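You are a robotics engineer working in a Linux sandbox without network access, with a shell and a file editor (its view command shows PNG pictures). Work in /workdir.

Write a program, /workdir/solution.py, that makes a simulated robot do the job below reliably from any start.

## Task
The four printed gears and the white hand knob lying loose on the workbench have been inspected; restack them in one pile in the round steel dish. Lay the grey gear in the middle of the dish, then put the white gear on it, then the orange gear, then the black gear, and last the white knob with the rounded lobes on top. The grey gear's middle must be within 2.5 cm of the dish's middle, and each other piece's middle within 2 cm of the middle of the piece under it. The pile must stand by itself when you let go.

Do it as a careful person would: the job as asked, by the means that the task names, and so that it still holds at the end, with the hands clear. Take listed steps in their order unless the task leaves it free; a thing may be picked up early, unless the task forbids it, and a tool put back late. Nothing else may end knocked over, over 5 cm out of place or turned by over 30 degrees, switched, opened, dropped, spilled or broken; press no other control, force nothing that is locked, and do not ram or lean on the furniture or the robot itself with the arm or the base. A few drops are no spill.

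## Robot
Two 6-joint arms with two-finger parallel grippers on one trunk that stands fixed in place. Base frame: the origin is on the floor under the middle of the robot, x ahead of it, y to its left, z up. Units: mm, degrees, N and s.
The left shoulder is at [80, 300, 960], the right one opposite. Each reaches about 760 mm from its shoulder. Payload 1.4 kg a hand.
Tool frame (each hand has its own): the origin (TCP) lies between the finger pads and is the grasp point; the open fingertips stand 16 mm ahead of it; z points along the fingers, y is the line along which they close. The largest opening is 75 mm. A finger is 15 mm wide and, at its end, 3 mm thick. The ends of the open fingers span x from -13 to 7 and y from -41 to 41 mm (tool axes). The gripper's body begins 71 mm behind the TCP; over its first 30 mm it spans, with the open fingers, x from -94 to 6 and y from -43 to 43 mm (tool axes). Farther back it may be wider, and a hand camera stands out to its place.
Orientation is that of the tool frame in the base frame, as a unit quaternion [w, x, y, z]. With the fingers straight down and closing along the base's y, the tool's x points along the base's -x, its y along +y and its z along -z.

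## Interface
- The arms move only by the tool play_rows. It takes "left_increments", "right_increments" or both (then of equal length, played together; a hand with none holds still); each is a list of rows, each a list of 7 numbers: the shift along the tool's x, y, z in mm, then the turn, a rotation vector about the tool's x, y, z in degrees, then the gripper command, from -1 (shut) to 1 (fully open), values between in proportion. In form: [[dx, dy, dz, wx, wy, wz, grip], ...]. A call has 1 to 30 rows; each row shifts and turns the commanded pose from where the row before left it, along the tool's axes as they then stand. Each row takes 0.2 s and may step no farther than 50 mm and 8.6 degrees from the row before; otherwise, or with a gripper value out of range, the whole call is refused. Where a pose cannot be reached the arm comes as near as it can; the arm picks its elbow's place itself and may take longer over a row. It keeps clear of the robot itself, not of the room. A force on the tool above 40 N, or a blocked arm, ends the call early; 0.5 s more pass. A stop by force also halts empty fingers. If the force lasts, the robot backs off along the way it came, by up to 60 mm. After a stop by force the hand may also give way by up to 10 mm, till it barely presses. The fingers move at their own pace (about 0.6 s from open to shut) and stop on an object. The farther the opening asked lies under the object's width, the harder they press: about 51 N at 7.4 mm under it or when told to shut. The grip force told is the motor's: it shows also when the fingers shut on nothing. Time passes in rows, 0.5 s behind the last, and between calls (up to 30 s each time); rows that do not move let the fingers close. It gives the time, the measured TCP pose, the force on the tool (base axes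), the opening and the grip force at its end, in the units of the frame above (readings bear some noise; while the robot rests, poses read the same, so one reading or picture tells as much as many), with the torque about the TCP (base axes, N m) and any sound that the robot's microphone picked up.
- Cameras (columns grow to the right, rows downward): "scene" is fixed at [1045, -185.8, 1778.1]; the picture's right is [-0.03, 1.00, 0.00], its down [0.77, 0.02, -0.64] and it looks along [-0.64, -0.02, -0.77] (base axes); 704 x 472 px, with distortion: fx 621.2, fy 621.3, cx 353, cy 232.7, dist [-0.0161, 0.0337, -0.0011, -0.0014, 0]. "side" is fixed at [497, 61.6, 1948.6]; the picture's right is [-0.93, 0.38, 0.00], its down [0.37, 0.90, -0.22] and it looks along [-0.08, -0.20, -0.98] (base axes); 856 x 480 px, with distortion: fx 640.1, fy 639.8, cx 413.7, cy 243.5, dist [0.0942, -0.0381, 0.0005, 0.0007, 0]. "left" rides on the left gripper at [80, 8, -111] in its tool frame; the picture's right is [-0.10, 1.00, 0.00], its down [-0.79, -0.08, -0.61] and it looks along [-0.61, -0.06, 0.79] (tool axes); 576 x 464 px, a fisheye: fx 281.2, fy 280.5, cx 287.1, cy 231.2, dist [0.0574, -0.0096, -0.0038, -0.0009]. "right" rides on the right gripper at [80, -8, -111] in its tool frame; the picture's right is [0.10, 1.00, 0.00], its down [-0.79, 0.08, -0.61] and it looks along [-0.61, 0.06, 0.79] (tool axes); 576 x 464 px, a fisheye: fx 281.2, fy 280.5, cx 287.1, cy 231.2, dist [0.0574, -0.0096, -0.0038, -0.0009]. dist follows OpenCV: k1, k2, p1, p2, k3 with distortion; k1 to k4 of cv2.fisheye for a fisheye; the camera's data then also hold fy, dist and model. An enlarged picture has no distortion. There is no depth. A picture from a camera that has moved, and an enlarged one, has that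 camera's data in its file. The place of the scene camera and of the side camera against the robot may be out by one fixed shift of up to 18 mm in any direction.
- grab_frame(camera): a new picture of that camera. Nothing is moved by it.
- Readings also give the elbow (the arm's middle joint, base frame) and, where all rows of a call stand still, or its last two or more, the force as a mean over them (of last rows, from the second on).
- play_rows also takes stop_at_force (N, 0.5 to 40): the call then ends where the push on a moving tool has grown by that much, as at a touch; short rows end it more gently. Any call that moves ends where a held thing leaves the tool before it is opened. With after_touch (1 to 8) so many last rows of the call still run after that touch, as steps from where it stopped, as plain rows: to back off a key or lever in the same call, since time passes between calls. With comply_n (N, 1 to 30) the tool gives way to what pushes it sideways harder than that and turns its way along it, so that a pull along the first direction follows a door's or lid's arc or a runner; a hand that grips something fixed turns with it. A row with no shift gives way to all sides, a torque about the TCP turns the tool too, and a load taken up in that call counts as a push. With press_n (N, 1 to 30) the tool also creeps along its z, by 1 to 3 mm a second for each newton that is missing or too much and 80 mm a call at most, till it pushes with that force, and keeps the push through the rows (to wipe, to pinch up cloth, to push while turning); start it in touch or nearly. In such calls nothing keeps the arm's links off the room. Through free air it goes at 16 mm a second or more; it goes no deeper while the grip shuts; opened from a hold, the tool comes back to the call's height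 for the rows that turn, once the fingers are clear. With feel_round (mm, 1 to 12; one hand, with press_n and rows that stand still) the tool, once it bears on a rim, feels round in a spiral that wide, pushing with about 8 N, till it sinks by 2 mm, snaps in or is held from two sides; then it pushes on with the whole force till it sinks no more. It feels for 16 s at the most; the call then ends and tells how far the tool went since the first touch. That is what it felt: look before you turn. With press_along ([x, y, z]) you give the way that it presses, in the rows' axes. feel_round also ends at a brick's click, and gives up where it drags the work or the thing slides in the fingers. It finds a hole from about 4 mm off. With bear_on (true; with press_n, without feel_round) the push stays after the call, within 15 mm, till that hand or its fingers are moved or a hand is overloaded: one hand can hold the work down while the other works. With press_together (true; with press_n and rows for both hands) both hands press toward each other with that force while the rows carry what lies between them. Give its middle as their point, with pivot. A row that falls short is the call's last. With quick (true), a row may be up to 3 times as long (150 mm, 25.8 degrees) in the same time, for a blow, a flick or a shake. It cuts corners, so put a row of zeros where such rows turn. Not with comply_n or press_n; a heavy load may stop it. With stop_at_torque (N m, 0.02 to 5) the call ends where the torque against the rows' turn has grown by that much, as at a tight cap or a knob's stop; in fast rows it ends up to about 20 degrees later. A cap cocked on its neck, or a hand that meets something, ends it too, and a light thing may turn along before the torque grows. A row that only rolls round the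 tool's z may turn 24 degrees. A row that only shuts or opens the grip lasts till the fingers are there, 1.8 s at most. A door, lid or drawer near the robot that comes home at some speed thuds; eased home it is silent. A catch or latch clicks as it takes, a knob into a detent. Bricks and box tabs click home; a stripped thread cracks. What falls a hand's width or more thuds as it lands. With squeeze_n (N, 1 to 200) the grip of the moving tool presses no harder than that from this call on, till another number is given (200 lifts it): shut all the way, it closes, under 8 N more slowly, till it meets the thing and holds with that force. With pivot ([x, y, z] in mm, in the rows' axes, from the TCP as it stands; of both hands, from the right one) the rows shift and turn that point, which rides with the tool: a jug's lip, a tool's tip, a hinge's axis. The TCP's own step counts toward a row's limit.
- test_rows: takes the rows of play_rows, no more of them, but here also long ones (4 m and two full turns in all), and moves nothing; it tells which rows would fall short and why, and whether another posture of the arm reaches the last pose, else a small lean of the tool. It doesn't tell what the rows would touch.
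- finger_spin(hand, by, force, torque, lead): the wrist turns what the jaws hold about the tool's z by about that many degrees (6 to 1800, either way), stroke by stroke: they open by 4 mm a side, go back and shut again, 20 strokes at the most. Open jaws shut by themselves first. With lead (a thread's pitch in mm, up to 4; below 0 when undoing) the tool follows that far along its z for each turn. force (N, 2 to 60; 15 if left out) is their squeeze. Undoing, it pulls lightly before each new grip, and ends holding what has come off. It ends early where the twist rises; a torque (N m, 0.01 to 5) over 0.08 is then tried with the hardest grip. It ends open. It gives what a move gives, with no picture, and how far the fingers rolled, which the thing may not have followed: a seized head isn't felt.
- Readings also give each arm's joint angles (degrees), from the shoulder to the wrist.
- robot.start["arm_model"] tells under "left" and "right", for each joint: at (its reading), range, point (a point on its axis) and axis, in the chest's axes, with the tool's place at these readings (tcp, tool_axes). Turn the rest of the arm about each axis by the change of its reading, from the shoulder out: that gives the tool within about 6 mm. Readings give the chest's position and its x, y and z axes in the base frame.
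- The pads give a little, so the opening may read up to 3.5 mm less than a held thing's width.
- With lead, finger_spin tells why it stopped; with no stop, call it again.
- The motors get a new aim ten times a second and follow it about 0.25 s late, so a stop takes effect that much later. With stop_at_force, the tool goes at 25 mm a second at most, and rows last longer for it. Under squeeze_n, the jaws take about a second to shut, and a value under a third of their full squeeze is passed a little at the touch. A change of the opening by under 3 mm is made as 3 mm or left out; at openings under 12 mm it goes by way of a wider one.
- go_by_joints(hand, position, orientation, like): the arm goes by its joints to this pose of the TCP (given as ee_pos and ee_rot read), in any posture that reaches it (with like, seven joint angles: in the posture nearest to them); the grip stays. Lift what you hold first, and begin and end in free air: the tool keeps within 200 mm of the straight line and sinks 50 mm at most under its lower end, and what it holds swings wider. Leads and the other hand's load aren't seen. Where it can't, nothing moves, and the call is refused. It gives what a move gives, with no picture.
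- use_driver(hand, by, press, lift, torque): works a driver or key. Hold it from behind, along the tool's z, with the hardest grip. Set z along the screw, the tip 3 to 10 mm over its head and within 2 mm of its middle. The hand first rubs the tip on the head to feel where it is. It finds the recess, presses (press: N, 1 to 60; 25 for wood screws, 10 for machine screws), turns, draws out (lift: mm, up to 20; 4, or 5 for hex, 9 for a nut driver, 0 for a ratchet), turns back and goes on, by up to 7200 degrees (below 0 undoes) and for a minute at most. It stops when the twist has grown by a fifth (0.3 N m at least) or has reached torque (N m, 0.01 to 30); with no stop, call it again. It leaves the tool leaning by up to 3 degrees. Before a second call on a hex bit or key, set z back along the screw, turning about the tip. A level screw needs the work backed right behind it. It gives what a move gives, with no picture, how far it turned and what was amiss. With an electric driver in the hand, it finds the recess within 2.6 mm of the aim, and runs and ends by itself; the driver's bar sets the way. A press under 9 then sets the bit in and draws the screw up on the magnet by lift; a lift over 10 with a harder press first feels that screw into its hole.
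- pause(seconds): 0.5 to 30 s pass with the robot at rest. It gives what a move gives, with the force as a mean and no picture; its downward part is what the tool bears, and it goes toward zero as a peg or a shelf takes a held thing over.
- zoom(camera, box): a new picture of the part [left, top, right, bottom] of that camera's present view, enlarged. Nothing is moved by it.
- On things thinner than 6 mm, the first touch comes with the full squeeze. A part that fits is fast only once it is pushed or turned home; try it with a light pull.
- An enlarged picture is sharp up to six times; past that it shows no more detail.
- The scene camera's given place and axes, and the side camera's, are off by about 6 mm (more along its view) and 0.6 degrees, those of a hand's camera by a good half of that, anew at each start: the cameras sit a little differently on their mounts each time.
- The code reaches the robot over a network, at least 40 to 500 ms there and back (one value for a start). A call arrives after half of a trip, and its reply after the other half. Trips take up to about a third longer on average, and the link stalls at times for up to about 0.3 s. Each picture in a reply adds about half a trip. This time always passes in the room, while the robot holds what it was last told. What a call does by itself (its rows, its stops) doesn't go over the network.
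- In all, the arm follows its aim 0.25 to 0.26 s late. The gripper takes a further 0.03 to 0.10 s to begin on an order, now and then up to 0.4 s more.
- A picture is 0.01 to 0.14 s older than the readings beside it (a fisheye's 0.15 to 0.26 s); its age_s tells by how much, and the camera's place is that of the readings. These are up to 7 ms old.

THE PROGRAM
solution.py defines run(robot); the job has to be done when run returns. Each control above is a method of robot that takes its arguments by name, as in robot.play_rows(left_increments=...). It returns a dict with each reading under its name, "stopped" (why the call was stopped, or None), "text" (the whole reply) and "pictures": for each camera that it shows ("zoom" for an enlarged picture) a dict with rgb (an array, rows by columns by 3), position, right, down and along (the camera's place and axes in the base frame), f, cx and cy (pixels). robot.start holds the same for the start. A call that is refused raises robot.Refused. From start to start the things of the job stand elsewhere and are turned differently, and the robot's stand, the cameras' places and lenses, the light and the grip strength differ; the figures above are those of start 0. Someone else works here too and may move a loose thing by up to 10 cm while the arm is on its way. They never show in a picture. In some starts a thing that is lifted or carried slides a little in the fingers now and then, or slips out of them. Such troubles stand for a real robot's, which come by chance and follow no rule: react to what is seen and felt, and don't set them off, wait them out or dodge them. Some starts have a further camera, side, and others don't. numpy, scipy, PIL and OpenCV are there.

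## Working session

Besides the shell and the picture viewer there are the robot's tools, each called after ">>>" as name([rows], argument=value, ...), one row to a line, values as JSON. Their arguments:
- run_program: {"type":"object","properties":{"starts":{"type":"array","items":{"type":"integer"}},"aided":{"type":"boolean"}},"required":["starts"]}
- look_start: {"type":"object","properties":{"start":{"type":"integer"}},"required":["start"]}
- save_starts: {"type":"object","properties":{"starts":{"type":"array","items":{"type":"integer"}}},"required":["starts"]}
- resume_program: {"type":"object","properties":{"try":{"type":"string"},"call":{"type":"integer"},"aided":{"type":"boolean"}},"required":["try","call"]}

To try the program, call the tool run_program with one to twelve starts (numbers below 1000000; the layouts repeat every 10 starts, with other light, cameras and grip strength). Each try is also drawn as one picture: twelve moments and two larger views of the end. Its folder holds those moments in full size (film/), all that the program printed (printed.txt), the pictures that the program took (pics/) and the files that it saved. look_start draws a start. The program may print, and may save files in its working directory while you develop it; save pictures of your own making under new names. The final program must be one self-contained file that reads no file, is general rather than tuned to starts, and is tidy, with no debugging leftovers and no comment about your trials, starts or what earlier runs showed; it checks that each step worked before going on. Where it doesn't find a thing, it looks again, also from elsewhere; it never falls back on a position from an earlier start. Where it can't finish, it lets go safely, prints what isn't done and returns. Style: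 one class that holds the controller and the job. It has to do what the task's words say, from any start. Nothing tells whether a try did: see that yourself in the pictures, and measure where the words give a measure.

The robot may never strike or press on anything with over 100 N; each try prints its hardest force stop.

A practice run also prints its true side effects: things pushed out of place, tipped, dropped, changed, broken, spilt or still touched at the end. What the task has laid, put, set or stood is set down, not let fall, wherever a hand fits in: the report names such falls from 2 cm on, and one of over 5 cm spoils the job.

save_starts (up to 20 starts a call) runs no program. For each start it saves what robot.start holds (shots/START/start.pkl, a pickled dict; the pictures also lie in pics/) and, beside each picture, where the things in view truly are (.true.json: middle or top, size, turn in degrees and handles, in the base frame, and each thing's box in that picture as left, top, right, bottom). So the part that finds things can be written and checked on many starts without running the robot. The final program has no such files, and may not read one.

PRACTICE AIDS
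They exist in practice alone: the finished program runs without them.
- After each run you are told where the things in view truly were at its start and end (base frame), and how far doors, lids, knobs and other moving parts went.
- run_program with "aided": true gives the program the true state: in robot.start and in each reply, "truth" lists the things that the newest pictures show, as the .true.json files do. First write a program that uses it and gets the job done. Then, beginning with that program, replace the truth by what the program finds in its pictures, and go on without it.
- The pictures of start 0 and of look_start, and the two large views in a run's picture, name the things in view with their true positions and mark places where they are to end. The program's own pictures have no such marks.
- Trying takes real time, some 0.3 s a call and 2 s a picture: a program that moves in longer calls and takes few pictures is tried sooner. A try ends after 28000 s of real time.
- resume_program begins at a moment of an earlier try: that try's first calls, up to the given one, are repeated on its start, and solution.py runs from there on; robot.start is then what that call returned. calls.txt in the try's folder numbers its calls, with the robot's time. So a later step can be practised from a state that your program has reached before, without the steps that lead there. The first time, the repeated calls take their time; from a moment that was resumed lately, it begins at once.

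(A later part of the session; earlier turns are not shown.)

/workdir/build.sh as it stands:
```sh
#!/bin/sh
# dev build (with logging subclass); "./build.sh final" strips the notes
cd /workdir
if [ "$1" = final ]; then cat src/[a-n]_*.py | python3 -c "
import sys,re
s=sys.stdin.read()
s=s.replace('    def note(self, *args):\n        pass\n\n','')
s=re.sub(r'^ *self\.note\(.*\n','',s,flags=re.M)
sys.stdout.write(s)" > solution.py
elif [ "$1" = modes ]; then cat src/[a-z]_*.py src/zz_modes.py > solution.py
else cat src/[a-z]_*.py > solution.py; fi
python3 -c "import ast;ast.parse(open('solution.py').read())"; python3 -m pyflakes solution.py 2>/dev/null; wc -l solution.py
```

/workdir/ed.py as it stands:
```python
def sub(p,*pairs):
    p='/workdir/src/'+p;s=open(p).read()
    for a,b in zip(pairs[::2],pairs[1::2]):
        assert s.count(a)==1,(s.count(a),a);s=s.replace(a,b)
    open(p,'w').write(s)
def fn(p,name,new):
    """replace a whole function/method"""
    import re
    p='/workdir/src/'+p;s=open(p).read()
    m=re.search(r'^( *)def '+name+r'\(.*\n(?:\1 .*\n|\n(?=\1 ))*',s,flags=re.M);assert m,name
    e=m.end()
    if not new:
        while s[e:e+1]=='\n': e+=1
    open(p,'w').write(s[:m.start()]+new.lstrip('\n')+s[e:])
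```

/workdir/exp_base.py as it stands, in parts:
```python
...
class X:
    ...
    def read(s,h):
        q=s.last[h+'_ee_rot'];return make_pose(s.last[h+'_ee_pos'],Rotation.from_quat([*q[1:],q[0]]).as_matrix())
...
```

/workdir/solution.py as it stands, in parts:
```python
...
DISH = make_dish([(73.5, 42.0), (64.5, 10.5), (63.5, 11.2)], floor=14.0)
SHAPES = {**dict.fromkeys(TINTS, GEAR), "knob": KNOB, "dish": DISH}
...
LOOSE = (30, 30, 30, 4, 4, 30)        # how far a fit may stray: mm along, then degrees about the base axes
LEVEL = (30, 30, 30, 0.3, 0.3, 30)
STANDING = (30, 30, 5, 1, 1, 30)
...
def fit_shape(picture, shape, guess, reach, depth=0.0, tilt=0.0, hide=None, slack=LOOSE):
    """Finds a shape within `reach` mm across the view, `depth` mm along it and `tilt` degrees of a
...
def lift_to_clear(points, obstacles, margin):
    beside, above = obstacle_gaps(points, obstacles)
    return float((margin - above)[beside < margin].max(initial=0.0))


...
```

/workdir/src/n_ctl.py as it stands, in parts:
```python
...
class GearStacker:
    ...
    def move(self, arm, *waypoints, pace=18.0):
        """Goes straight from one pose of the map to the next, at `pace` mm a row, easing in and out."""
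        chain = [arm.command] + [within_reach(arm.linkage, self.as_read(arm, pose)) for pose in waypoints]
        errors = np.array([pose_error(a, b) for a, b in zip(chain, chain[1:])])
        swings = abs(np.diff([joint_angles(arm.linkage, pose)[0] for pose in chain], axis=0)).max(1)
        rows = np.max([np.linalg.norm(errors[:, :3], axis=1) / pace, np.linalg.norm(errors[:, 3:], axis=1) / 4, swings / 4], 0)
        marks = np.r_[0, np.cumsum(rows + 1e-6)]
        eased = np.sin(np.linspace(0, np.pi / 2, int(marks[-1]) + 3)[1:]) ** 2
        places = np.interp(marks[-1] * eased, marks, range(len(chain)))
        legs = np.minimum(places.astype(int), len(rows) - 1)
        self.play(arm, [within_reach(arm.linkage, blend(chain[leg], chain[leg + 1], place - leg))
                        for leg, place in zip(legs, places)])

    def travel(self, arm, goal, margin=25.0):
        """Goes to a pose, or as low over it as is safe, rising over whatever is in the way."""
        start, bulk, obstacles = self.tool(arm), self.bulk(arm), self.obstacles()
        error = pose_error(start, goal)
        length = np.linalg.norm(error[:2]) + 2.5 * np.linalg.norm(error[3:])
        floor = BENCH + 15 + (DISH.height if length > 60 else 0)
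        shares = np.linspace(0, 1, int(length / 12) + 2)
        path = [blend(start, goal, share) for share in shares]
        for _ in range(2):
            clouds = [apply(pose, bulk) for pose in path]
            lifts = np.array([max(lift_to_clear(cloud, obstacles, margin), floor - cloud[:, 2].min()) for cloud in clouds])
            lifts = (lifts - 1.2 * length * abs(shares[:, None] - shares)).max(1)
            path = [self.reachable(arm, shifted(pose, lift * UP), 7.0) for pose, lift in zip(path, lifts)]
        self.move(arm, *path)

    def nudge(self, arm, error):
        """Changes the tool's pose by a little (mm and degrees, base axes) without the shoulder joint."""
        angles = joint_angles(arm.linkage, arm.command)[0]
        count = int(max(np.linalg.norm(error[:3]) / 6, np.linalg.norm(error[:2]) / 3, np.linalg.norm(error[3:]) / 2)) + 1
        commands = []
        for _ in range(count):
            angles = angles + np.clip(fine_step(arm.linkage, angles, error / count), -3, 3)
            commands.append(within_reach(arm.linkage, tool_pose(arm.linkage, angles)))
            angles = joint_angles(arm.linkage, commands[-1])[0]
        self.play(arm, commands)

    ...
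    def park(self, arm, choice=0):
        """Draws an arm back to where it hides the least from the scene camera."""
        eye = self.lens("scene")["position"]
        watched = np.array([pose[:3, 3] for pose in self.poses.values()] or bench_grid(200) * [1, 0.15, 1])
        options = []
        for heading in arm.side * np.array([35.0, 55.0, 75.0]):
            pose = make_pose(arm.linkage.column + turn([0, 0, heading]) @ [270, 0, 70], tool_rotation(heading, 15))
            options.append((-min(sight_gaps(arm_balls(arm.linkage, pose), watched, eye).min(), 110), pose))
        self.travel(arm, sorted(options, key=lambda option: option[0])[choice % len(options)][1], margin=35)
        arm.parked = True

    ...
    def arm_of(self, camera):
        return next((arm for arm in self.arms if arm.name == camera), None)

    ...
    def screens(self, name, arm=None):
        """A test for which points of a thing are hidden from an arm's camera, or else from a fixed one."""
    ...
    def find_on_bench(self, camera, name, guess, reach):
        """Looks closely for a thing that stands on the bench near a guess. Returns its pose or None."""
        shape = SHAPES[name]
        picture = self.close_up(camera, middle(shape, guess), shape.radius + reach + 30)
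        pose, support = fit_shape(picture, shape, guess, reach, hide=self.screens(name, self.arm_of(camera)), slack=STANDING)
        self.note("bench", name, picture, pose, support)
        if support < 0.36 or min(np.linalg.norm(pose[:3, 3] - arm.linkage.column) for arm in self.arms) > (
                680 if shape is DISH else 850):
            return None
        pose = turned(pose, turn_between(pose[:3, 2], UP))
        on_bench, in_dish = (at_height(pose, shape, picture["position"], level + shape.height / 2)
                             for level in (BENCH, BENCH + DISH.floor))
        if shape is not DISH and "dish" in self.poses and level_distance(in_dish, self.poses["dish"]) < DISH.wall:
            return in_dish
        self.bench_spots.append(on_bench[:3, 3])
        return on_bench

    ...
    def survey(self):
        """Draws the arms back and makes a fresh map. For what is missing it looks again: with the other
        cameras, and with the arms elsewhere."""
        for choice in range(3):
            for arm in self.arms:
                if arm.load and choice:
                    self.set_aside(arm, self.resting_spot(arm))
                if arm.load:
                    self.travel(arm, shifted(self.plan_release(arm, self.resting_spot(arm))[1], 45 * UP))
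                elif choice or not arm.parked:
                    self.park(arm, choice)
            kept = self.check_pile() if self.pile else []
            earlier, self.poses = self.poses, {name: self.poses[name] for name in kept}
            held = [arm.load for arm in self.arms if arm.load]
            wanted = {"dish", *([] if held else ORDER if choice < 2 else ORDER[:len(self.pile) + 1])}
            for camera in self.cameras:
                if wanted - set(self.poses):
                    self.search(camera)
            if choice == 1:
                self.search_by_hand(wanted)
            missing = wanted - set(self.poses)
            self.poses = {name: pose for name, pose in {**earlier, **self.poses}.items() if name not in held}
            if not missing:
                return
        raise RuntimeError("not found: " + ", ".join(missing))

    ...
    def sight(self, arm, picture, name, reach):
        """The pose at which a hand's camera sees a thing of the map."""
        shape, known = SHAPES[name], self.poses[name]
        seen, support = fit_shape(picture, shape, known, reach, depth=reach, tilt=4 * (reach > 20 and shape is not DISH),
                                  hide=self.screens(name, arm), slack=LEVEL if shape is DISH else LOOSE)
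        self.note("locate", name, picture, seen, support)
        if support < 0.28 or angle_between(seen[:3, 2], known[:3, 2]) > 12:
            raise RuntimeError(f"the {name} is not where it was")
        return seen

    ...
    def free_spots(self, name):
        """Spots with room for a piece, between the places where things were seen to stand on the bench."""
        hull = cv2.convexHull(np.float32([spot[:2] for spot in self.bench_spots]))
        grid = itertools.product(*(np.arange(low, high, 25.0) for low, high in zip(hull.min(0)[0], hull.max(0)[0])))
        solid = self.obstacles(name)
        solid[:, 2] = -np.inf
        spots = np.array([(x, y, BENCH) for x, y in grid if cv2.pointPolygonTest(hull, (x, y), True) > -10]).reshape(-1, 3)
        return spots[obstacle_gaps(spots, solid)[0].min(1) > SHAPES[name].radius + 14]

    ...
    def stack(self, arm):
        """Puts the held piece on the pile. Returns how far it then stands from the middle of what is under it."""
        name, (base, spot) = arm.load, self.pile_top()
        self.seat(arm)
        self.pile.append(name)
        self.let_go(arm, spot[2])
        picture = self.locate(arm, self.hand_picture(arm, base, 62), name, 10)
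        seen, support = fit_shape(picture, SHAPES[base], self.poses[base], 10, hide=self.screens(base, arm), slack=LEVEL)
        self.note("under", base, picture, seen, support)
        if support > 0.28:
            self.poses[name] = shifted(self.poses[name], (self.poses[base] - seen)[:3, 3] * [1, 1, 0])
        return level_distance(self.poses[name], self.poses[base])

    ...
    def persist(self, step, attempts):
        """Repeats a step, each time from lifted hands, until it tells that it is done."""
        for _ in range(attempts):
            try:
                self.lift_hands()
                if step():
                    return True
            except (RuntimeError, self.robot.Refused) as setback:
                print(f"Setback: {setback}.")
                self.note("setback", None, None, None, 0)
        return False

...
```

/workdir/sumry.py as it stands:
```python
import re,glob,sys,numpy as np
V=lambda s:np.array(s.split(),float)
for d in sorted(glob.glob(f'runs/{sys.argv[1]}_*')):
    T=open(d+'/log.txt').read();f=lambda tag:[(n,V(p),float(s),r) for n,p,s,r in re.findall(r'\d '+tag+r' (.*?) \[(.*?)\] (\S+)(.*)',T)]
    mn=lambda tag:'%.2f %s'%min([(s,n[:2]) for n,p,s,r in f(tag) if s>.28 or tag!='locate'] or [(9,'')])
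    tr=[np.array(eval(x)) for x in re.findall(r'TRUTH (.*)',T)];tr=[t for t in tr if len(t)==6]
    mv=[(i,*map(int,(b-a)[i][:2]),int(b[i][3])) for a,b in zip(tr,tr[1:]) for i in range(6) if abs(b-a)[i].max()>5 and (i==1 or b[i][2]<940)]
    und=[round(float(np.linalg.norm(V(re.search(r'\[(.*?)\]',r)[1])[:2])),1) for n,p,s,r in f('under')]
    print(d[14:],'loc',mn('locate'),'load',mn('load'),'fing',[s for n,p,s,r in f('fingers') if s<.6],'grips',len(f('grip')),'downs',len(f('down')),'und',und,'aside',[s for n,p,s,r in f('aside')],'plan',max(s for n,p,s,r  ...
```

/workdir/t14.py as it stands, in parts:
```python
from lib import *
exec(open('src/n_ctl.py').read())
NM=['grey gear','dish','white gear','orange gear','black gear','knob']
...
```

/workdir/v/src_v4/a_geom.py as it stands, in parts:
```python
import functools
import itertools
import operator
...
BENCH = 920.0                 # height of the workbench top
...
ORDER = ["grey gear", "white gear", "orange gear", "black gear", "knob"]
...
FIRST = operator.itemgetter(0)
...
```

>>> run_program(starts=[1060,2061,3062,4063,5064,6065,7066,8067,9068,10069,11075,12076])

```text
start 1060: the program ran to its end; ended at 326 s after 203 calls; force stops 0; side effects: none; picture: runs/017_start1060/film.png
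truly, at the start (base frame, mm): printed gear middle [505.0, -297.0, 931.0], turned -49.0 degrees; scrap dish middle [419.0, -115.0, 941.0], turned 35.0 degrees; printed gear middle [565.0, -186.0, 931.0], turned -4.0 degrees; printed gear middle [501.0, 27.0, 931.0], turned -47.0 degrees; printed gear middle [669.0, -433.0, 931.0], turned 29.0 degrees; printed knob middle [593.0, -1.0, 934.0], turned -57.0 degrees; top bench drawer middle [631.0, -260.0, 743.0], slid to 0.0 (shut 0.0, open 380.0); middle bench drawer middle [631.0, -260.0, 603.0], slid to 0.0 (shut 0.0, open 380.0)
truly, at the end (base frame, mm): printed gear middle [419.0, -114.0, 945.0], turned -22.0 degrees; scrap dish middle [419.0, -115.0, 941.0], turned 35.0 degrees; printed gear middle [420.0, -114.0, 967.0], turned -1.0 degrees; printed gear middle [422.0, -115.0, 989.0], turned -33.0 degrees; printed gear middle [422.0, -113.0, 1011.0], turned 68.0 degrees; printed knob middle [421.0, -113.0, 1036.0], turned -77.0 degrees
truly, parts that move: top bench drawer slides from 0 (shut) to 380 (open) mm: 0 at the start, 0 to 0 on the way, 0 at the end; middle bench drawer slides from 0 (shut) to 380 (open) mm: 0 at the start, 0 to 0 on the way, 0 at the end; cleaner pump slides from 0 (shut) to 13 (open) mm: -0 at the start, -0 to -0 on the way, -0 at the end
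Done: the pile stands in the dish.
pile 5 calls 203

start 2061: the program ran to its end; ended at 382 s after 204 calls; force stops 0; side effects: none; picture: runs/017_start2061/film.png
truly, at the start (base frame, mm): printed gear middle [544.0, -22.0, 931.0], turned -89.0 degrees; scrap dish middle [411.0, 88.0, 941.0], turned -40.0 degrees; printed gear middle [600.0, 47.0, 931.0], turned 125.0 degrees; printed gear middle [565.0, 203.0, 931.0], turned -109.0 degrees; printed gear middle [709.0, -140.0, 931.0], turned -161.0 degrees; printed knob middle [680.0, 228.0, 934.0], turned 175.0 degrees; cross screwdriver middle [675.0, 67.0, 719.0], turned -47.0 degrees; top bench drawer middle [666.0, -13.0, 743.0], slid to 0.0 (shut 0.0, open 380.0)
truly, at the end (base frame, mm): printed gear middle [410.0, 86.0, 945.0], turned -70.0 degrees; scrap dish middle [411.0, 88.0, 941.0], turned -40.0 degrees; printed gear middle [411.0, 87.0, 967.0], turned 140.0 degrees; printed gear middle [410.0, 86.0, 989.0], turned -130.0 degrees; printed gear middle [410.0, 87.0, 1011.0], turned -126.0 degrees; printed knob middle [411.0, 87.0, 1036.0], turned 151.0 degrees
truly, parts that move: top bench drawer slides from 0 (shut) to 380 (open) mm: 0 at the start, 0 to 0 on the way, 0 at the end; middle bench drawer slides from 0 (shut) to 380 (open) mm: 0 at the start, 0 to 0 on the way, 0 at the end; cleaner pump slides from 0 (shut) to 13 (open) mm: -0 at the start, -0 to -0 on the way, -0 at the end
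Done: the pile stands in the dish.
pile 5 calls 204

start 3062: the program ran to its end; ended at 480 s after 237 calls; force stops 0; side effects: none; picture: runs/017_start3062/film.png
truly, at the start (base frame, mm): printed gear middle [475.0, -361.0, 931.0], turned -71.0 degrees; scrap dish middle [391.0, -234.0, 941.0], turned -123.0 degrees; printed gear middle [585.0, -205.0, 931.0], turned 94.0 degrees; printed gear middle [453.0, -21.0, 931.0], turned 11.0 degrees; printed gear middle [651.0, -403.0, 931.0], turned -33.0 degrees; printed knob middle [553.0, -79.0, 934.0], turned -6.0 degrees; top bench drawer middle [595.0, -296.0, 743.0], slid to 0.0 (shut 0.0, open 380.0); middle bench drawer middle [595.0, -296.0, 603.0], slid to 0.0 (shut 0.0, open 380.0)
truly, at the end (base frame, mm): printed gear middle [389.0, -235.0, 945.0], turned -51.0 degrees; scrap dish middle [391.0, -234.0, 941.0], turned -123.0 degrees; printed gear middle [390.0, -236.0, 967.0], turned 53.0 degrees; printed gear middle [391.0, -236.0, 989.0], turned -1.0 degrees; printed gear middle [393.0, -235.0, 1011.0], turned -13.0 degrees; printed knob middle [392.0, -235.0, 1036.0], turned -5.0 degrees; pliers middle [494.0, -286.0, 712.0], turned -40.0 degrees
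truly, parts that move: top bench drawer slides from 0 (shut) to 380 (open) mm: 0 at the start, 0 to 0 on the way, 0 at the end; middle bench drawer slides from 0 (shut) to 380 (open) mm: 0 at the start, 0 to 0 on the way, 0 at the end; cleaner pump slides from 0 (shut) to 13 (open) mm: -0 at the start, -0 to -0 on the way, -0 at the end
Setback: the white gear is not where it was.
Done: the pile stands in the dish.
pile 5 calls 237

start 4063: the program ran to its end; ended at 356 s after 233 calls; force stops 0; side effects: none; picture: runs/017_start4063/film.png
truly, at the start (base frame, mm): printed gear middle [544.0, 165.0, 931.0], turned 146.0 degrees; scrap dish middle [479.0, 312.0, 941.0], turned 57.0 degrees; printed gear middle [697.0, 304.0, 931.0], turned 139.0 degrees; printed gear middle [559.0, 523.0, 931.0], turned 38.0 degrees; printed gear middle [672.0, 63.0, 931.0], turned -78.0 degrees; printed knob middle [617.0, 406.0, 934.0], turned 140.0 degrees
truly, at the end (base frame, mm): printed gear middle [477.0, 312.0, 945.0], turned 163.0 degrees; scrap dish middle [479.0, 312.0, 941.0], turned 57.0 degrees; printed gear middle [479.0, 310.0, 967.0], turned 104.0 degrees; printed gear middle [480.0, 310.0, 989.0], turned 16.0 degrees; printed gear middle [481.0, 310.0, 1011.0], turned -55.0 degrees; printed knob middle [482.0, 309.0, 1036.0], turned 154.0 degrees
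truly, parts that move: top bench drawer slides from 0 (shut) to 380 (open) mm: 0 at the start, 0 to 0 on the way, 0 at the end; middle bench drawer slides from 0 (shut) to 380 (open) mm: 0 at the start, 0 to 0 on the way, 0 at the end; cleaner pump slides from 0 (shut) to 13 (open) mm: -0 at the start, -0 to -0 on the way, -0 at the end; desk lamp switch slides from 0 (shut) to 2 (open) mm: -0 at the start, -0 to -0 on the way, -0 at the end
Setback: the orange gear is not where it was.
Done: the pile stands in the dish.
pile 5 calls 233

start 5064: the program ran to its end; ended at 341 s after 220 calls; force stops 0; side effects: none; picture: runs/017_start5064/film.png
truly, at the start (base frame, mm): printed gear middle [487.0, -319.0, 931.0], turned 99.0 degrees; scrap dish middle [389.0, -151.0, 941.0], turned 124.0 degrees; printed gear middle [605.0, -278.0, 931.0], turned 102.0 degrees; printed gear middle [530.0, -21.0, 931.0], turned -62.0 degrees; printed gear middle [631.0, -419.0, 931.0], turned -46.0 degrees; printed knob middle [609.0, -91.0, 934.0], turned -31.0 degrees; top bench drawer middle [595.0, -296.0, 743.0], slid to 0.0 (shut 0.0, open 380.0); middle bench drawer middle [595.0, -296.0, 603.0], slid to 0.0 (shut 0.0, open 380.0)
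truly, at the end (base frame, mm): printed gear middle [389.0, -153.0, 945.0], turned 127.0 degrees; scrap dish middle [389.0, -151.0, 941.0], turned 124.0 degrees; printed gear middle [391.0, -152.0, 967.0], turned 124.0 degrees; printed gear middle [391.0, -153.0, 989.0], turned -57.0 degrees; printed gear middle [391.0, -154.0, 1011.0], turned -10.0 degrees; printed knob middle [391.0, -154.0, 1036.0], turned -39.0 degrees; pliers middle [494.0, -286.0, 712.0], turned -40.0 degrees; top bench drawer middle [595.0, -296.0, 743.0], slid to 0.0 (shut 0.0, open 380.0)
truly, parts that move: top bench drawer slides from 0 (shut) to 380 (open) mm: 0 at the start, 0 to 0 on the way, 0 at the end; middle bench drawer slides from 0 (shut) to 380 (open) mm: 0 at the start, 0 to 0 on the way, 0 at the end; cleaner pump slides from 0 (shut) to 13 (open) mm: -0 at the start, -0 to -0 on the way, -0 at the end
Setback: the knob is not where it was.
Done: the pile stands in the dish.
pile 5 calls 220

start 6065: the program ran to its end; ended at 354 s after 208 calls; force stops 0; side effects: none; picture: runs/017_start6065/film.png
truly, at the start (base frame, mm): printed gear middle [465.0, -371.0, 931.0], turned 54.0 degrees; scrap dish middle [362.0, -208.0, 941.0], turned -48.0 degrees; printed gear middle [556.0, -214.0, 931.0], turned 75.0 degrees; printed gear middle [545.0, 67.0, 931.0], turned 126.0 degrees; printed gear middle [677.0, -390.0, 931.0], turned 92.0 degrees; printed knob middle [533.0, -41.0, 934.0], turned 25.0 degrees; top bench drawer middle [595.0, -296.0, 743.0], slid to 0.0 (shut 0.0, open 380.0); middle bench drawer middle [595.0, -296.0, 603.0], slid to 0.0 (shut 0.0, open 380.0)
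truly, at the end (base frame, mm): printed gear middle [361.0, -209.0, 945.0], turned 81.0 degrees; scrap dish middle [362.0, -208.0, 941.0], turned -48.0 degrees; printed gear middle [362.0, -209.0, 967.0], turned 83.0 degrees; printed gear middle [362.0, -210.0, 989.0], turned 107.0 degrees; printed gear middle [362.0, -210.0, 1011.0], turned 116.0 degrees; printed knob middle [363.0, -211.0, 1036.0], turned 38.0 degrees
truly, parts that move: top bench drawer slides from 0 (shut) to 380 (open) mm: 0 at the start, 0 to 0 on the way, 0 at the end; middle bench drawer slides from 0 (shut) to 380 (open) mm: 0 at the start, 0 to 0 on the way, 0 at the end; cleaner pump slides from 0 (shut) to 13 (open) mm: -0 at the start, -0 to -0 on the way, -0 at the end; desk lamp switch slides from 0 (shut) to 2 (open) mm: -0 at the start, -0 to -0 on the way, -0 at the end
Done: the pile stands in the dish.
pile 5 calls 208

start 7066: the program ran to its end; ended at 343 s after 203 calls; force stops 0; side effects: none; picture: runs/017_start7066/film.png
truly, at the start (base frame, mm): printed gear middle [481.0, -325.0, 931.0], turned -135.0 degrees; scrap dish middle [375.0, -208.0, 941.0], turned -137.0 degrees; printed gear middle [547.0, -275.0, 931.0], turned -23.0 degrees; printed gear middle [491.0, -78.0, 931.0], turned -6.0 degrees; printed gear middle [634.0, -455.0, 931.0], turned 93.0 degrees; printed knob middle [594.0, -49.0, 934.0], turned -132.0 degrees; top bench drawer middle [595.0, -296.0, 743.0], slid to 0.0 (shut 0.0, open 380.0); middle bench drawer middle [595.0, -296.0, 603.0], slid to 0.0 (shut 0.0, open 380.0)
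truly, at the end (base frame, mm): printed gear middle [374.0, -211.0, 945.0], turned -126.0 degrees; scrap dish middle [375.0, -208.0, 941.0], turned -137.0 degrees; printed gear middle [374.0, -211.0, 967.0], turned -21.0 degrees; printed gear middle [375.0, -212.0, 989.0], turned -5.0 degrees; printed gear middle [376.0, -213.0, 1011.0], turned 125.0 degrees; printed knob middle [376.0, -212.0, 1036.0], turned -140.0 degrees; pliers middle [494.0, -286.0, 712.0], turned -40.0 degrees; top bench drawer middle [595.0, -296.0, 743.0], slid to 0.0 (shut 0.0, open 380.0)
truly, parts that move: top bench drawer slides from 0 (shut) to 380 (open) mm: 0 at the start, 0 to 0 on the way, 0 at the end; middle bench drawer slides from 0 (shut) to 380 (open) mm: 0 at the start, 0 to 0 on the way, 0 at the end; cleaner pump slides from 0 (shut) to 13 (open) mm: -0 at the start, -0 to -0 on the way, -0 at the end
Done: the pile stands in the dish.
pile 5 calls 203

start 8067: the program ran to its end; ended at 342 s after 224 calls; force stops 0; side effects: none; picture: runs/017_start8067/film.png
truly, at the start (base frame, mm): printed gear middle [554.0, -305.0, 931.0], turned -153.0 degrees; scrap dish middle [443.0, -159.0, 941.0], turned -54.0 degrees; printed gear middle [609.0, -244.0, 931.0], turned -46.0 degrees; printed gear middle [527.0, -36.0, 931.0], turned 112.0 degrees; printed gear middle [704.0, -374.0, 931.0], turned 157.0 degrees; printed knob middle [651.0, -28.0, 934.0], turned 47.0 degrees; top bench drawer middle [666.0, -296.0, 743.0], slid to 0.0 (shut 0.0, open 380.0)
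truly, at the end (base frame, mm): printed gear middle [442.0, -160.0, 945.0], turned -145.0 degrees; scrap dish middle [443.0, -159.0, 941.0], turned -54.0 degrees; printed gear middle [442.0, -160.0, 967.0], turned -44.0 degrees; printed gear middle [442.0, -160.0, 989.0], turned 134.0 degrees; printed gear middle [443.0, -159.0, 1011.0], turned -178.0 degrees; printed knob middle [443.0, -160.0, 1036.0], turned 65.0 degrees
truly, parts that move: top bench drawer slides from 0 (shut) to 380 (open) mm: 0 at the start, 0 to 0 on the way, 0 at the end; middle bench drawer slides from 0 (shut) to 380 (open) mm: 0 at the start, 0 to 0 on the way, 0 at the end; cleaner pump slides from 0 (shut) to 13 (open) mm: -0 at the start, -0 to -0 on the way, -0 at the end; desk lamp switch slides from 0 (shut) to 2 (open) mm: -0 at the start, -0 to -0 on the way, -0 at the end
Setback: the orange gear is not where it was.
Done: the pile stands in the dish.
pile 5 calls 224

start 9068: the program ran to its end; ended at 291 s after 201 calls; force stops 0; side effects: none; picture: runs/017_start9068/film.png
truly, at the start (base frame, mm): printed gear middle [553.0, -346.0, 931.0], turned 123.0 degrees; scrap dish middle [461.0, -165.0, 941.0], turned -56.0 degrees; printed gear middle [665.0, -231.0, 931.0], turned 93.0 degrees; printed gear middle [542.0, 2.0, 931.0], turned 49.0 degrees; printed gear middle [645.0, -383.0, 931.0], turned 76.0 degrees; printed knob middle [634.0, -6.0, 934.0], turned 129.0 degrees; top bench drawer middle [666.0, -296.0, 743.0], slid to 0.0 (shut 0.0, open 380.0)
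truly, at the end (base frame, mm): printed gear middle [460.0, -166.0, 945.0], turned 149.0 degrees; scrap dish middle [461.0, -165.0, 941.0], turned -56.0 degrees; printed gear middle [461.0, -165.0, 967.0], turned 93.0 degrees; printed gear middle [464.0, -166.0, 989.0], turned 47.0 degrees; printed gear middle [465.0, -166.0, 1011.0], turned 102.0 degrees; printed knob middle [466.0, -166.0, 1036.0], turned 132.0 degrees
truly, parts that move: top bench drawer slides from 0 (shut) to 380 (open) mm: 0 at the start, 0 to 0 on the way, 0 at the end; middle bench drawer slides from 0 (shut) to 380 (open) mm: 0 at the start, 0 to 0 on the way, 0 at the end; cleaner pump slides from 0 (shut) to 13 (open) mm: -0 at the start, -0 to -0 on the way, -0 at the end; desk lamp switch slides from 0 (shut) to 2 (open) mm: -0 at the start, -0 to -0 on the way, -0 at the end
Done: the pile stands in the dish.
pile 5 calls 201

start 10069: the program ran to its end; ended at 361 s after 226 calls; force stops 0; side effects: none; picture: runs/017_start10069/film.png
truly, at the start (base frame, mm): printed gear middle [524.0, -353.0, 931.0], turned -23.0 degrees; scrap dish middle [392.0, -142.0, 941.0], turned 45.0 degrees; printed gear middle [602.0, -252.0, 931.0], turned -71.0 degrees; printed gear middle [468.0, -33.0, 931.0], turned 137.0 degrees; printed gear middle [654.0, -425.0, 931.0], turned 111.0 degrees; printed knob middle [580.0, -16.0, 934.0], turned 10.0 degrees; top bench drawer middle [595.0, -296.0, 743.0], slid to 0.0 (shut 0.0, open 380.0); middle bench drawer middle [595.0, -296.0, 603.0], slid to 0.0 (shut 0.0, open 380.0)
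truly, at the end (base frame, mm): printed gear middle [393.0, -142.0, 945.0], turned 8.0 degrees; scrap dish middle [392.0, -142.0, 941.0], turned 45.0 degrees; printed gear middle [393.0, -142.0, 967.0], turned -52.0 degrees; printed gear middle [394.0, -142.0, 989.0], turned 129.0 degrees; printed gear middle [396.0, -142.0, 1011.0], turned 147.0 degrees; printed knob middle [395.0, -141.0, 1036.0], turned -10.0 degrees; pliers middle [494.0, -286.0, 712.0], turned -40.0 degrees
truly, parts that move: top bench drawer slides from 0 (shut) to 380 (open) mm: 0 at the start, 0 to 0 on the way, 0 at the end; middle bench drawer slides from 0 (shut) to 380 (open) mm: 0 at the start, 0 to 0 on the way, 0 at the end; cleaner pump slides from 0 (shut) to 13 (open) mm: -0 at the start, -0 to -0 on the way, -0 at the end; desk lamp switch slides from 0 (shut) to 2 (open) mm: -0 at the start, -0 to -0 on the way, -0 at the end
Done: the pile stands in the dish.
pile 5 calls 226

start 11075: the program ran to its end; ended at 317 s after 203 calls; force stops 0; side effects: none; picture: runs/017_start11075/film.png
truly, at the start (base frame, mm): printed gear middle [465.0, -371.0, 931.0], turned 54.0 degrees; scrap dish middle [362.0, -208.0, 941.0], turned -48.0 degrees; printed gear middle [556.0, -214.0, 931.0], turned 75.0 degrees; printed gear middle [545.0, 67.0, 931.0], turned 126.0 degrees; printed gear middle [677.0, -390.0, 931.0], turned 92.0 degrees; printed knob middle [533.0, -41.0, 934.0], turned 25.0 degrees; top bench drawer middle [595.0, -296.0, 743.0], slid to 0.0 (shut 0.0, open 380.0); middle bench drawer middle [595.0, -296.0, 603.0], slid to 0.0 (shut 0.0, open 380.0)
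truly, at the end (base frame, mm): printed gear middle [361.0, -210.0, 945.0], turned 81.0 degrees; scrap dish middle [362.0, -208.0, 941.0], turned -48.0 degrees; printed gear middle [361.0, -210.0, 967.0], turned 81.0 degrees; printed gear middle [361.0, -210.0, 989.0], turned 105.0 degrees; printed gear middle [361.0, -211.0, 1011.0], turned 115.0 degrees; printed knob middle [361.0, -211.0, 1036.0], turned 36.0 degrees; pliers middle [494.0, -286.0, 712.0], turned -40.0 degrees; top bench drawer middle [595.0, -296.0, 743.0], slid to 0.0 (shut 0.0, open 380.0)
truly, parts that move: top bench drawer slides from 0 (shut) to 380 (open) mm: 0 at the start, 0 to 0 on the way, 0 at the end; middle bench drawer slides from 0 (shut) to 380 (open) mm: 0 at the start, 0 to 0 on the way, 0 at the end; cleaner pump slides from 0 (shut) to 13 (open) mm: -0 at the start, -0 to -0 on the way, -0 at the end; desk lamp switch slides from 0 (shut) to 2 (open) mm: -0 at the start, -0 to -0 on the way, -0 at the end
Done: the pile stands in the dish.
pile 5 calls 203

start 12076: the program ran to its end; ended at 363 s after 204 calls; force stops 0; side effects: none; picture: runs/017_start12076/film.png
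truly, at the start (base frame, mm): printed gear middle [481.0, -325.0, 931.0], turned -135.0 degrees; scrap dish middle [375.0, -208.0, 941.0], turned -137.0 degrees; printed gear middle [547.0, -275.0, 931.0], turned -23.0 degrees; printed gear middle [491.0, -78.0, 931.0], turned -6.0 degrees; printed gear middle [634.0, -455.0, 931.0], turned 93.0 degrees; printed knob middle [594.0, -49.0, 934.0], turned -132.0 degrees; top bench drawer middle [595.0, -296.0, 743.0], slid to 0.0 (shut 0.0, open 380.0); middle bench drawer middle [595.0, -296.0, 603.0], slid to 0.0 (shut 0.0, open 380.0)
truly, at the end (base frame, mm): printed gear middle [374.0, -210.0, 945.0], turned -127.0 degrees; scrap dish middle [375.0, -208.0, 941.0], turned -137.0 degrees; printed gear middle [376.0, -210.0, 967.0], turned -20.0 degrees; printed gear middle [376.0, -210.0, 989.0], turned -2.0 degrees; printed gear middle [377.0, -211.0, 1011.0], turned 124.0 degrees; printed knob middle [377.0, -212.0, 1036.0], turned -128.0 degrees; pliers middle [494.0, -286.0, 712.0], turned -40.0 degrees
truly, parts that move: top bench drawer slides from 0 (shut) to 380 (open) mm: 0 at the start, 0 to 0 on the way, 0 at the end; middle bench drawer slides from 0 (shut) to 380 (open) mm: 0 at the start, 0 to 0 on the way, 0 at the end; cleaner pump slides from 0 (shut) to 13 (open) mm: -0 at the start, -0 to -0 on the way, -0 at the end
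Done: the pile stands in the dish.
pile 5 calls 204
```

```bash
cd /workdir; python3 sumry.py 017; for s in 3062:white 4063:orange 5064:knob 8067:orange; do grep -h "tint ${s#*:}\|SETBACK" runs/017_start${s%:*}/log.txt | cut -c1-90; echo; done; cp -r src v/src_v5; ./build.sh final; python3 -m pyflakes --version; awk 'length>120{print FILENAME":"FNR": "length}' solution.py; grep -n "note\|print(" solution.py
```

```text
10069 loc 0.47 bl load 0.53 bl fing [] grips 5 downs 7 und [1.4, 0.2, 0.0, 0.1, 0.2] aside [2.13] plan 0.53 
1060 loc 0.45 di load 0.48 bl fing [] grips 5 downs 5 und [0.6, 0.8, 0.1, 0.1, 0.4] aside [1.19] plan 0.52 
11075 loc 0.48 bl load 0.47 bl fing [0.57] grips 5 downs 5 und [0.9, 0.2, 0.2, 0.0, 1.8] aside [3.94] plan 0.62 
12076 loc 0.48 di load 0.52 bl fing [] grips 5 downs 5 und [0.3, 0.5, 0.1, 0.1, 0.6] aside [3.55] plan 0.45 
2061 loc 0.42 wh load 0.49 gr fing [0.51] grips 5 downs 5 und [1.2, 0.1, 0.1, 0.5, 0.6] aside [1.53] plan 0.97 
3062 loc 0.47 bl load 0.42 bl fing [] grips 5 downs 7 und [1.0, 0.1, 0.2, 0.0, 0.7] aside [1.09, 1.89] plan 0.88 SETBACKx1 
4063 loc 0.49 bl load 0.53 bl fing [0.53] grips 5 downs 7 und [0.3, 0.3, 0.1, 0.4, 0.7] aside [2.02, 2.49] plan 2.14 SETBACKx1 
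5064 loc 0.48 di load 0.52 bl fing [] grips 5 downs 5 und [1.6, 1.7, 0.1, 0.0, 2.0] aside [1.43, 2.21] plan 0.73 SETBACKx1 
6065 loc 0.46 di load 0.46 bl fing [] grips 5 downs 5 und [0.4, 0.1, 0.1, 0.0, 2.7] aside [2.77] plan 0.64 
7066 loc 0.44 di load 0.48 bl fing [] grips 5 downs 5 und [0.7, 0.1, 0.3, 0.1, 1.9] aside [1.66] plan 0.43 
8067 loc 0.46 di load 0.61 bl fing [] grips 5 downs 5 und [0.1, 0.2, 0.1, 0.1, 0.4] aside [2.8, 3.47] plan 1.55 SETBACKx1 
9068 loc 0.43 di load 0.52 bl fing [] grips 5 downs 5 und [1.5, 0.1, 1.8, 0.1, 0.8] aside [2.07] plan 0.92 
12 15 tint white gear [ 584.3 -207.1  920. ] 1.34  
55 117 SETBACK RuntimeError: the white gear is not where it was
66 130 tint white gear [ 540.6 -142.1  920. ] 1.07  

12 12 tint orange gear [560.  518.6 920. ] 1.19  
111 162 SETBACK RuntimeError: the orange gear is not where it was
121 175 tint orange gear [629.6 543.  920. ] 1.27  

8 13 tint knob [603.1 -97.4 920. ] 0.0  
167 256 SETBACK RuntimeError: the knob is not where it was
176 268 tint knob [ 559.2 -136.4  920. ] 0.0  

12 13 tint orange gear [533.4 -65.1 920. ] 0.23  
92 142 SETBACK RuntimeError: the orange gear is not where it was
102 153 tint orange gear [ 587.9 -124.2  920. ] 0.64  

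1364 solution.py
solution.py:736: 127
solution.py:754: 123
solution.py:762: 121
solution.py:865: 125
solution.py:1005: 121
solution.py:1099: 123
solution.py:1288: 121
1318:                print(f"The {arm.load} slipped out of the fingers.")
1351:                print(f"Setback: {setback}.")
1356:            print("Done: the pile stands in the dish.")
1360:        print("Not done: " + (f"still to be stacked: {', '.join(left)}." if left else "the last check of the pile."))
python3.13: No module named pyflakes
```

View /workdir/runs/017_start3062/film.png

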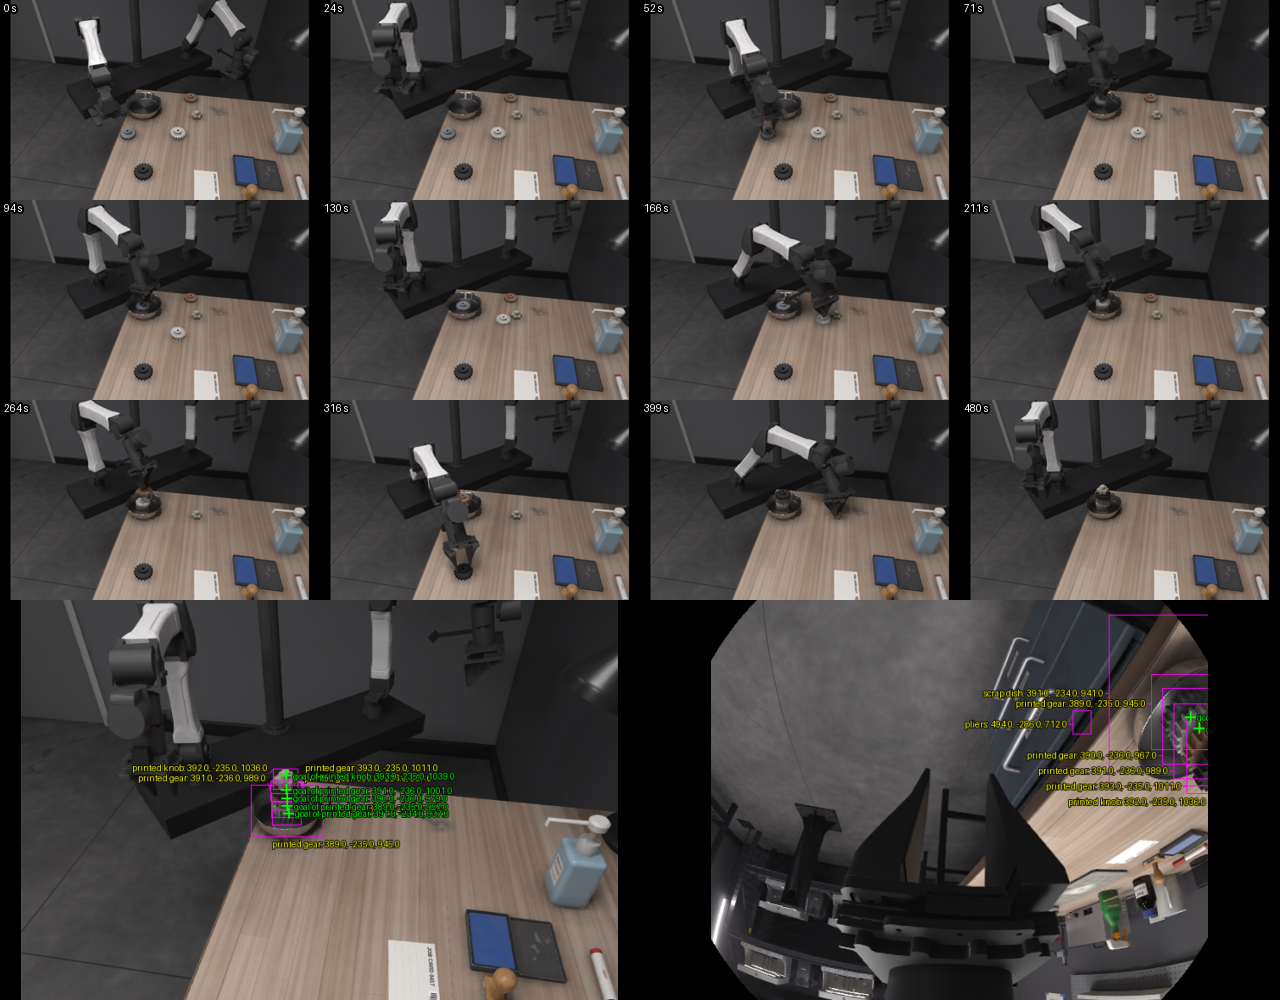

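```bash
cd /workdir; python3 - <<'E'
from ed import *
sub('a_geom.py','import functools\n','''"""Stacks four gears and a hand knob in a steel dish.

The things are found by fitting their outlines to pictures. Each piece is gripped by its hub, centred over
the pile as the hand's camera sees it, set down, and checked before the next one is fetched.
Units: mm and degrees.
"""
import functools
''')
sub('n_ctl.py',
'''        rows = np.max([np.linalg.norm(errors[:, :3], axis=1) / pace, np.linalg.norm(errors[:, 3:], axis=1) / 4, swings / 4], 0)
''','''        lengths, turns = np.linalg.norm(errors.reshape(-1, 2, 3), axis=2).T
        rows = np.max([lengths / pace, turns / 4, swings / 4], 0)
''',
'''            lifts = np.array([max(lift_to_clear(cloud, obstacles, margin), floor - cloud[:, 2].min()) for cloud in clouds])
            lifts = (lifts - 1.2''','''            lifts = [max(lift_to_clear(cloud, obstacles, margin), floor - cloud[:, 2].min()) for cloud in clouds]
            lifts = (np.array(lifts) - 1.2''',
'''        count = int(max(np.linalg.norm(error[:3]) / 6, np.linalg.norm(error[:2]) / 3, np.linalg.norm(error[3:]) / 2)) + 1
''','''        length, sideways, angle = (np.linalg.norm(part) for part in (error[:3], error[:2], error[3:]))
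        count = int(max(length / 6, sideways / 3, angle / 2)) + 1
''',
'''        pose, support = fit_shape(picture, shape, guess, reach, hide=self.screens(name, self.arm_of(camera)), slack=STANDING)
''','''        hide = self.screens(name, self.arm_of(camera))
        pose, support = fit_shape(picture, shape, guess, reach, hide=hide, slack=STANDING)
''',
'''        if support < 0.36 or min(np.linalg.norm(pose[:3, 3] - arm.linkage.column) for arm in self.arms) > (
                680 if shape is DISH else 850):
''','''        distance = min(np.linalg.norm(pose[:3, 3] - arm.linkage.column) for arm in self.arms)
        if support < 0.36 or distance > (680 if shape is DISH else 850):
''',
'''        seen, support = fit_shape(picture, shape, known, reach, depth=reach, tilt=4 * (reach > 20 and shape is not DISH),
                                  hide=self.screens(name, arm), slack=LEVEL if shape is DISH else LOOSE)
''','''        tilt, slack = (0, LEVEL) if shape is DISH else (4 if reach > 20 else 0, LOOSE)
        seen, support = fit_shape(picture, shape, known, reach, reach, tilt, self.screens(name, arm), slack)
''',
'''        grid = itertools.product(*(np.arange(low, high, 25.0) for low, high in zip(hull.min(0)[0], hull.max(0)[0])))
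''','''        grid = itertools.product(*(np.arange(low, high, 25.0) for low, high in zip(hull.min(0)[0], hull.max(0)[0])))
        spots = np.reshape([(*spot, BENCH) for spot in grid if cv2.pointPolygonTest(hull, spot, True) > -10], (-1, 3))
''',
'''        spots = np.array([(x, y, BENCH) for x, y in grid if cv2.pointPolygonTest(hull, (x, y), True) > -10]).reshape(-1, 3)
''','',
'''        seen, support = fit_shape(picture, SHAPES[base], self.poses[base], 10, hide=self.screens(base, arm), slack=LEVEL)
''','''        hide = self.screens(base, arm)
        seen, support = fit_shape(picture, SHAPES[base], self.poses[base], 10, hide=hide, slack=LEVEL)
''',
'''            except (RuntimeError, self.robot.Refused) as setback:''','''            except (RuntimeError, ValueError, LookupError, cv2.error, self.robot.Refused) as setback:''',
'sorted(options, key=lambda option: option[0])','sorted(options, key=FIRST)',
'''            wanted = {"dish", *([] if held else ORDER if choice < 2 else ORDER[:len(self.pile) + 1])}
''','''            pieces = ORDER if choice < 2 else ORDER[:len(self.pile) + 1]
            wanted = {"dish"} if held else {"dish", *pieces}
''',
'''cameras, and with the arms elsewhere."""''','''cameras, and with the arms elsewhere. What is not seen again stays in the map only to be kept clear of."""''')
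E
./build.sh final; awk 'length>120{print FILENAME":"FNR": "length}' solution.py; python3 - <<'E'
import ast,re
s=open('/workdir/solution.py').read();t=ast.parse(s)
for f in ast.walk(t):
    if isinstance(f,ast.FunctionDef):
        st={n.id for n in ast.walk(f) if isinstance(n,ast.Name) and isinstance(n.ctx,ast.Store)}|{a.arg for a in f.args.args}
        ld={n.id for n in ast.walk(f) if isinstance(n,ast.Name) and isinstance(n.ctx,ast.Load)}
        if st-ld-{'_'}: print(f.name,st-ld-{'_'})
        if len(re.findall(r'\b'+f.name+r'\b',s))<2: print('unused fn',f.name)
for n in t.body:
    if isinstance(n,ast.Assign) and len(re.findall(r'\b'+n.targets[0].id+r'\b',s))<2: print('unused',n.targets[0].id)
for k in ast.walk(t):
    if isinstance(k,ast.Call) and getattr(k.func,'id','')=='SimpleNamespace':
        for kw in k.keywords:
            if '.'+kw.arg not in s: print('attr',kw.arg)
print(re.findall(r'.*\n\n\n\n.*',s), re.findall(r'(?i).*\b(?:truth|open\(|trial|debug|test)\b.*',s))
E
sed -n 1,32p solution.py; tail -62 solution.py
```

```text
1375 solution.py
unused fn wrap
unused fn __init__
[] ['        """A test for which points of a thing are hidden from an arm\'s camera, or else from a fixed one."""']
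"""Stacks four gears and a hand knob in a steel dish.

The things are found by fitting their outlines to pictures. Each piece is gripped by its hub, centred over
the pile as the hand's camera sees it, set down, and checked before the next one is fetched.
Units: mm and degrees.
"""
import functools
import itertools
import operator
from types import SimpleNamespace

import cv2
import numpy as np
from scipy.optimize import linear_sum_assignment
from scipy.spatial.transform import Rotation

UP = np.array([0.0, 0.0, 1.0])
BENCH = 920.0                 # height of the workbench top
WORK_AREA = ((220, 820), (-800, 800))                                   # x and y range that is searched
ORDER = ["grey gear", "white gear", "orange gear", "black gear", "knob"]
TINTS = {"grey gear": (-0.17, -0.23), "white gear": (0.18, -0.14),      # see gear_tint
         "orange gear": (-0.35, 0.21), "black gear": (-0.80, -0.20)}
HAND_SHADE = np.array([-0.2, -0.045])                                   # how a tint differs under the hand
FULL_GAP = 75.0
LEANS = (10, 16, 22, 28, 34, 39, 43, 47, 50, 53, 55, 57)      # degrees from straight down
LOOKOUTS = ((370, 170, 30, 0), (290, 110, 12, 15), (290, 110, 12, -15))      # radius, height, lean, sweep
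IMPOSSIBLE = 20.0             # the cost of a pose that is out of reach or blocked
REGRIP_COST = 2.0             # what setting a piece down for a new grip has to save
FIRST = operator.itemgetter(0)


# ---------------------------------------------------------------- poses (4 x 4, mm)
        if direct > min(self.stacking_costs(name).values()) + REGRIP_COST:
            cost, spot = self.handiest(name, self.free_spots(name), lambda spot: self.plan_release(arm, spot)[0])
            if cost < direct:
                self.set_aside(arm, spot)
                return
        if direct > 2 * IMPOSSIBLE:
            raise RuntimeError("the pile is out of reach")
        if self.stack(arm) > (7 if len(self.pile) > 1 else 15):
            self.pile.pop()

    def lift_hands(self):
        """Lifts the hands clear of the bench, with nothing in them but a piece that is still held."""
        self.reading = self.robot.pause(seconds=1.0)
        for arm in self.arms:
            if arm.load and self.gap(arm) < 8:
                print(f"The {arm.load} slipped out of the fingers.")
                self.poses[arm.load] = self.tool(arm) @ arm.in_hand
                arm.load = None
            if not arm.load and self.gap(arm) > arm.opening + 8:
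                self.set_opening(arm, min(FULL_GAP, self.gap(arm) + 12))
            if not arm.parked:
                self.move(arm, shifted(self.tool(arm), max(10.0, BENCH + 95 - self.tool(arm)[2, 3]) * UP))

    def work(self):
        """Surveys the bench and stacks what is left. Tells whether the survey showed the finished pile."""
        self.survey()
        if self.pile == ORDER:
            return True
        for _ in range(2 * len(ORDER)):
            if self.pile != ORDER:
                self.advance()
        return False

    def withdraw(self):
        for arm in self.arms:
            if arm.load:
                self.set_aside(arm, self.resting_spot(arm))
            self.park(arm)
        return True

    def persist(self, step, attempts):
        """Repeats a step, each time from lifted hands, until it tells that it is done."""
        for _ in range(attempts):
            try:
                self.lift_hands()
                if step():
                    return True
            except (RuntimeError, ValueError, LookupError, cv2.error, self.robot.Refused) as setback:
                print(f"Setback: {setback}.")
        return False

    def run(self):
        if self.persist(self.work, 10):
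            print("Done: the pile stands in the dish.")
            return
        self.persist(self.withdraw, 2)
        left = ORDER[len(self.pile):]
        print("Not done: " + (f"still to be stacked: {', '.join(left)}." if left else "the last check of the pile."))


def run(robot):
    GearStacker(robot).run()
```

```bash
cd /workdir; python3 - <<'E'
from ed import *
fn('a_geom.py','wrap','')
E
./build.sh final; grep -n -B4 -A2 "^def bearing" solution.py; cp -r src v/src_v6; cp solution.py v/final_v6.py; python3 -c "import solution"
```

```text
1371 solution.py
52-def angle_between(a, b):
53-    return float(np.degrees(np.arctan2(np.linalg.norm(np.cross(a, b)), np.dot(a, b))))
54-
55-
56:def bearing(v):
57-    return float(np.degrees(np.arctan2(v[1], v[0])))
58-
```

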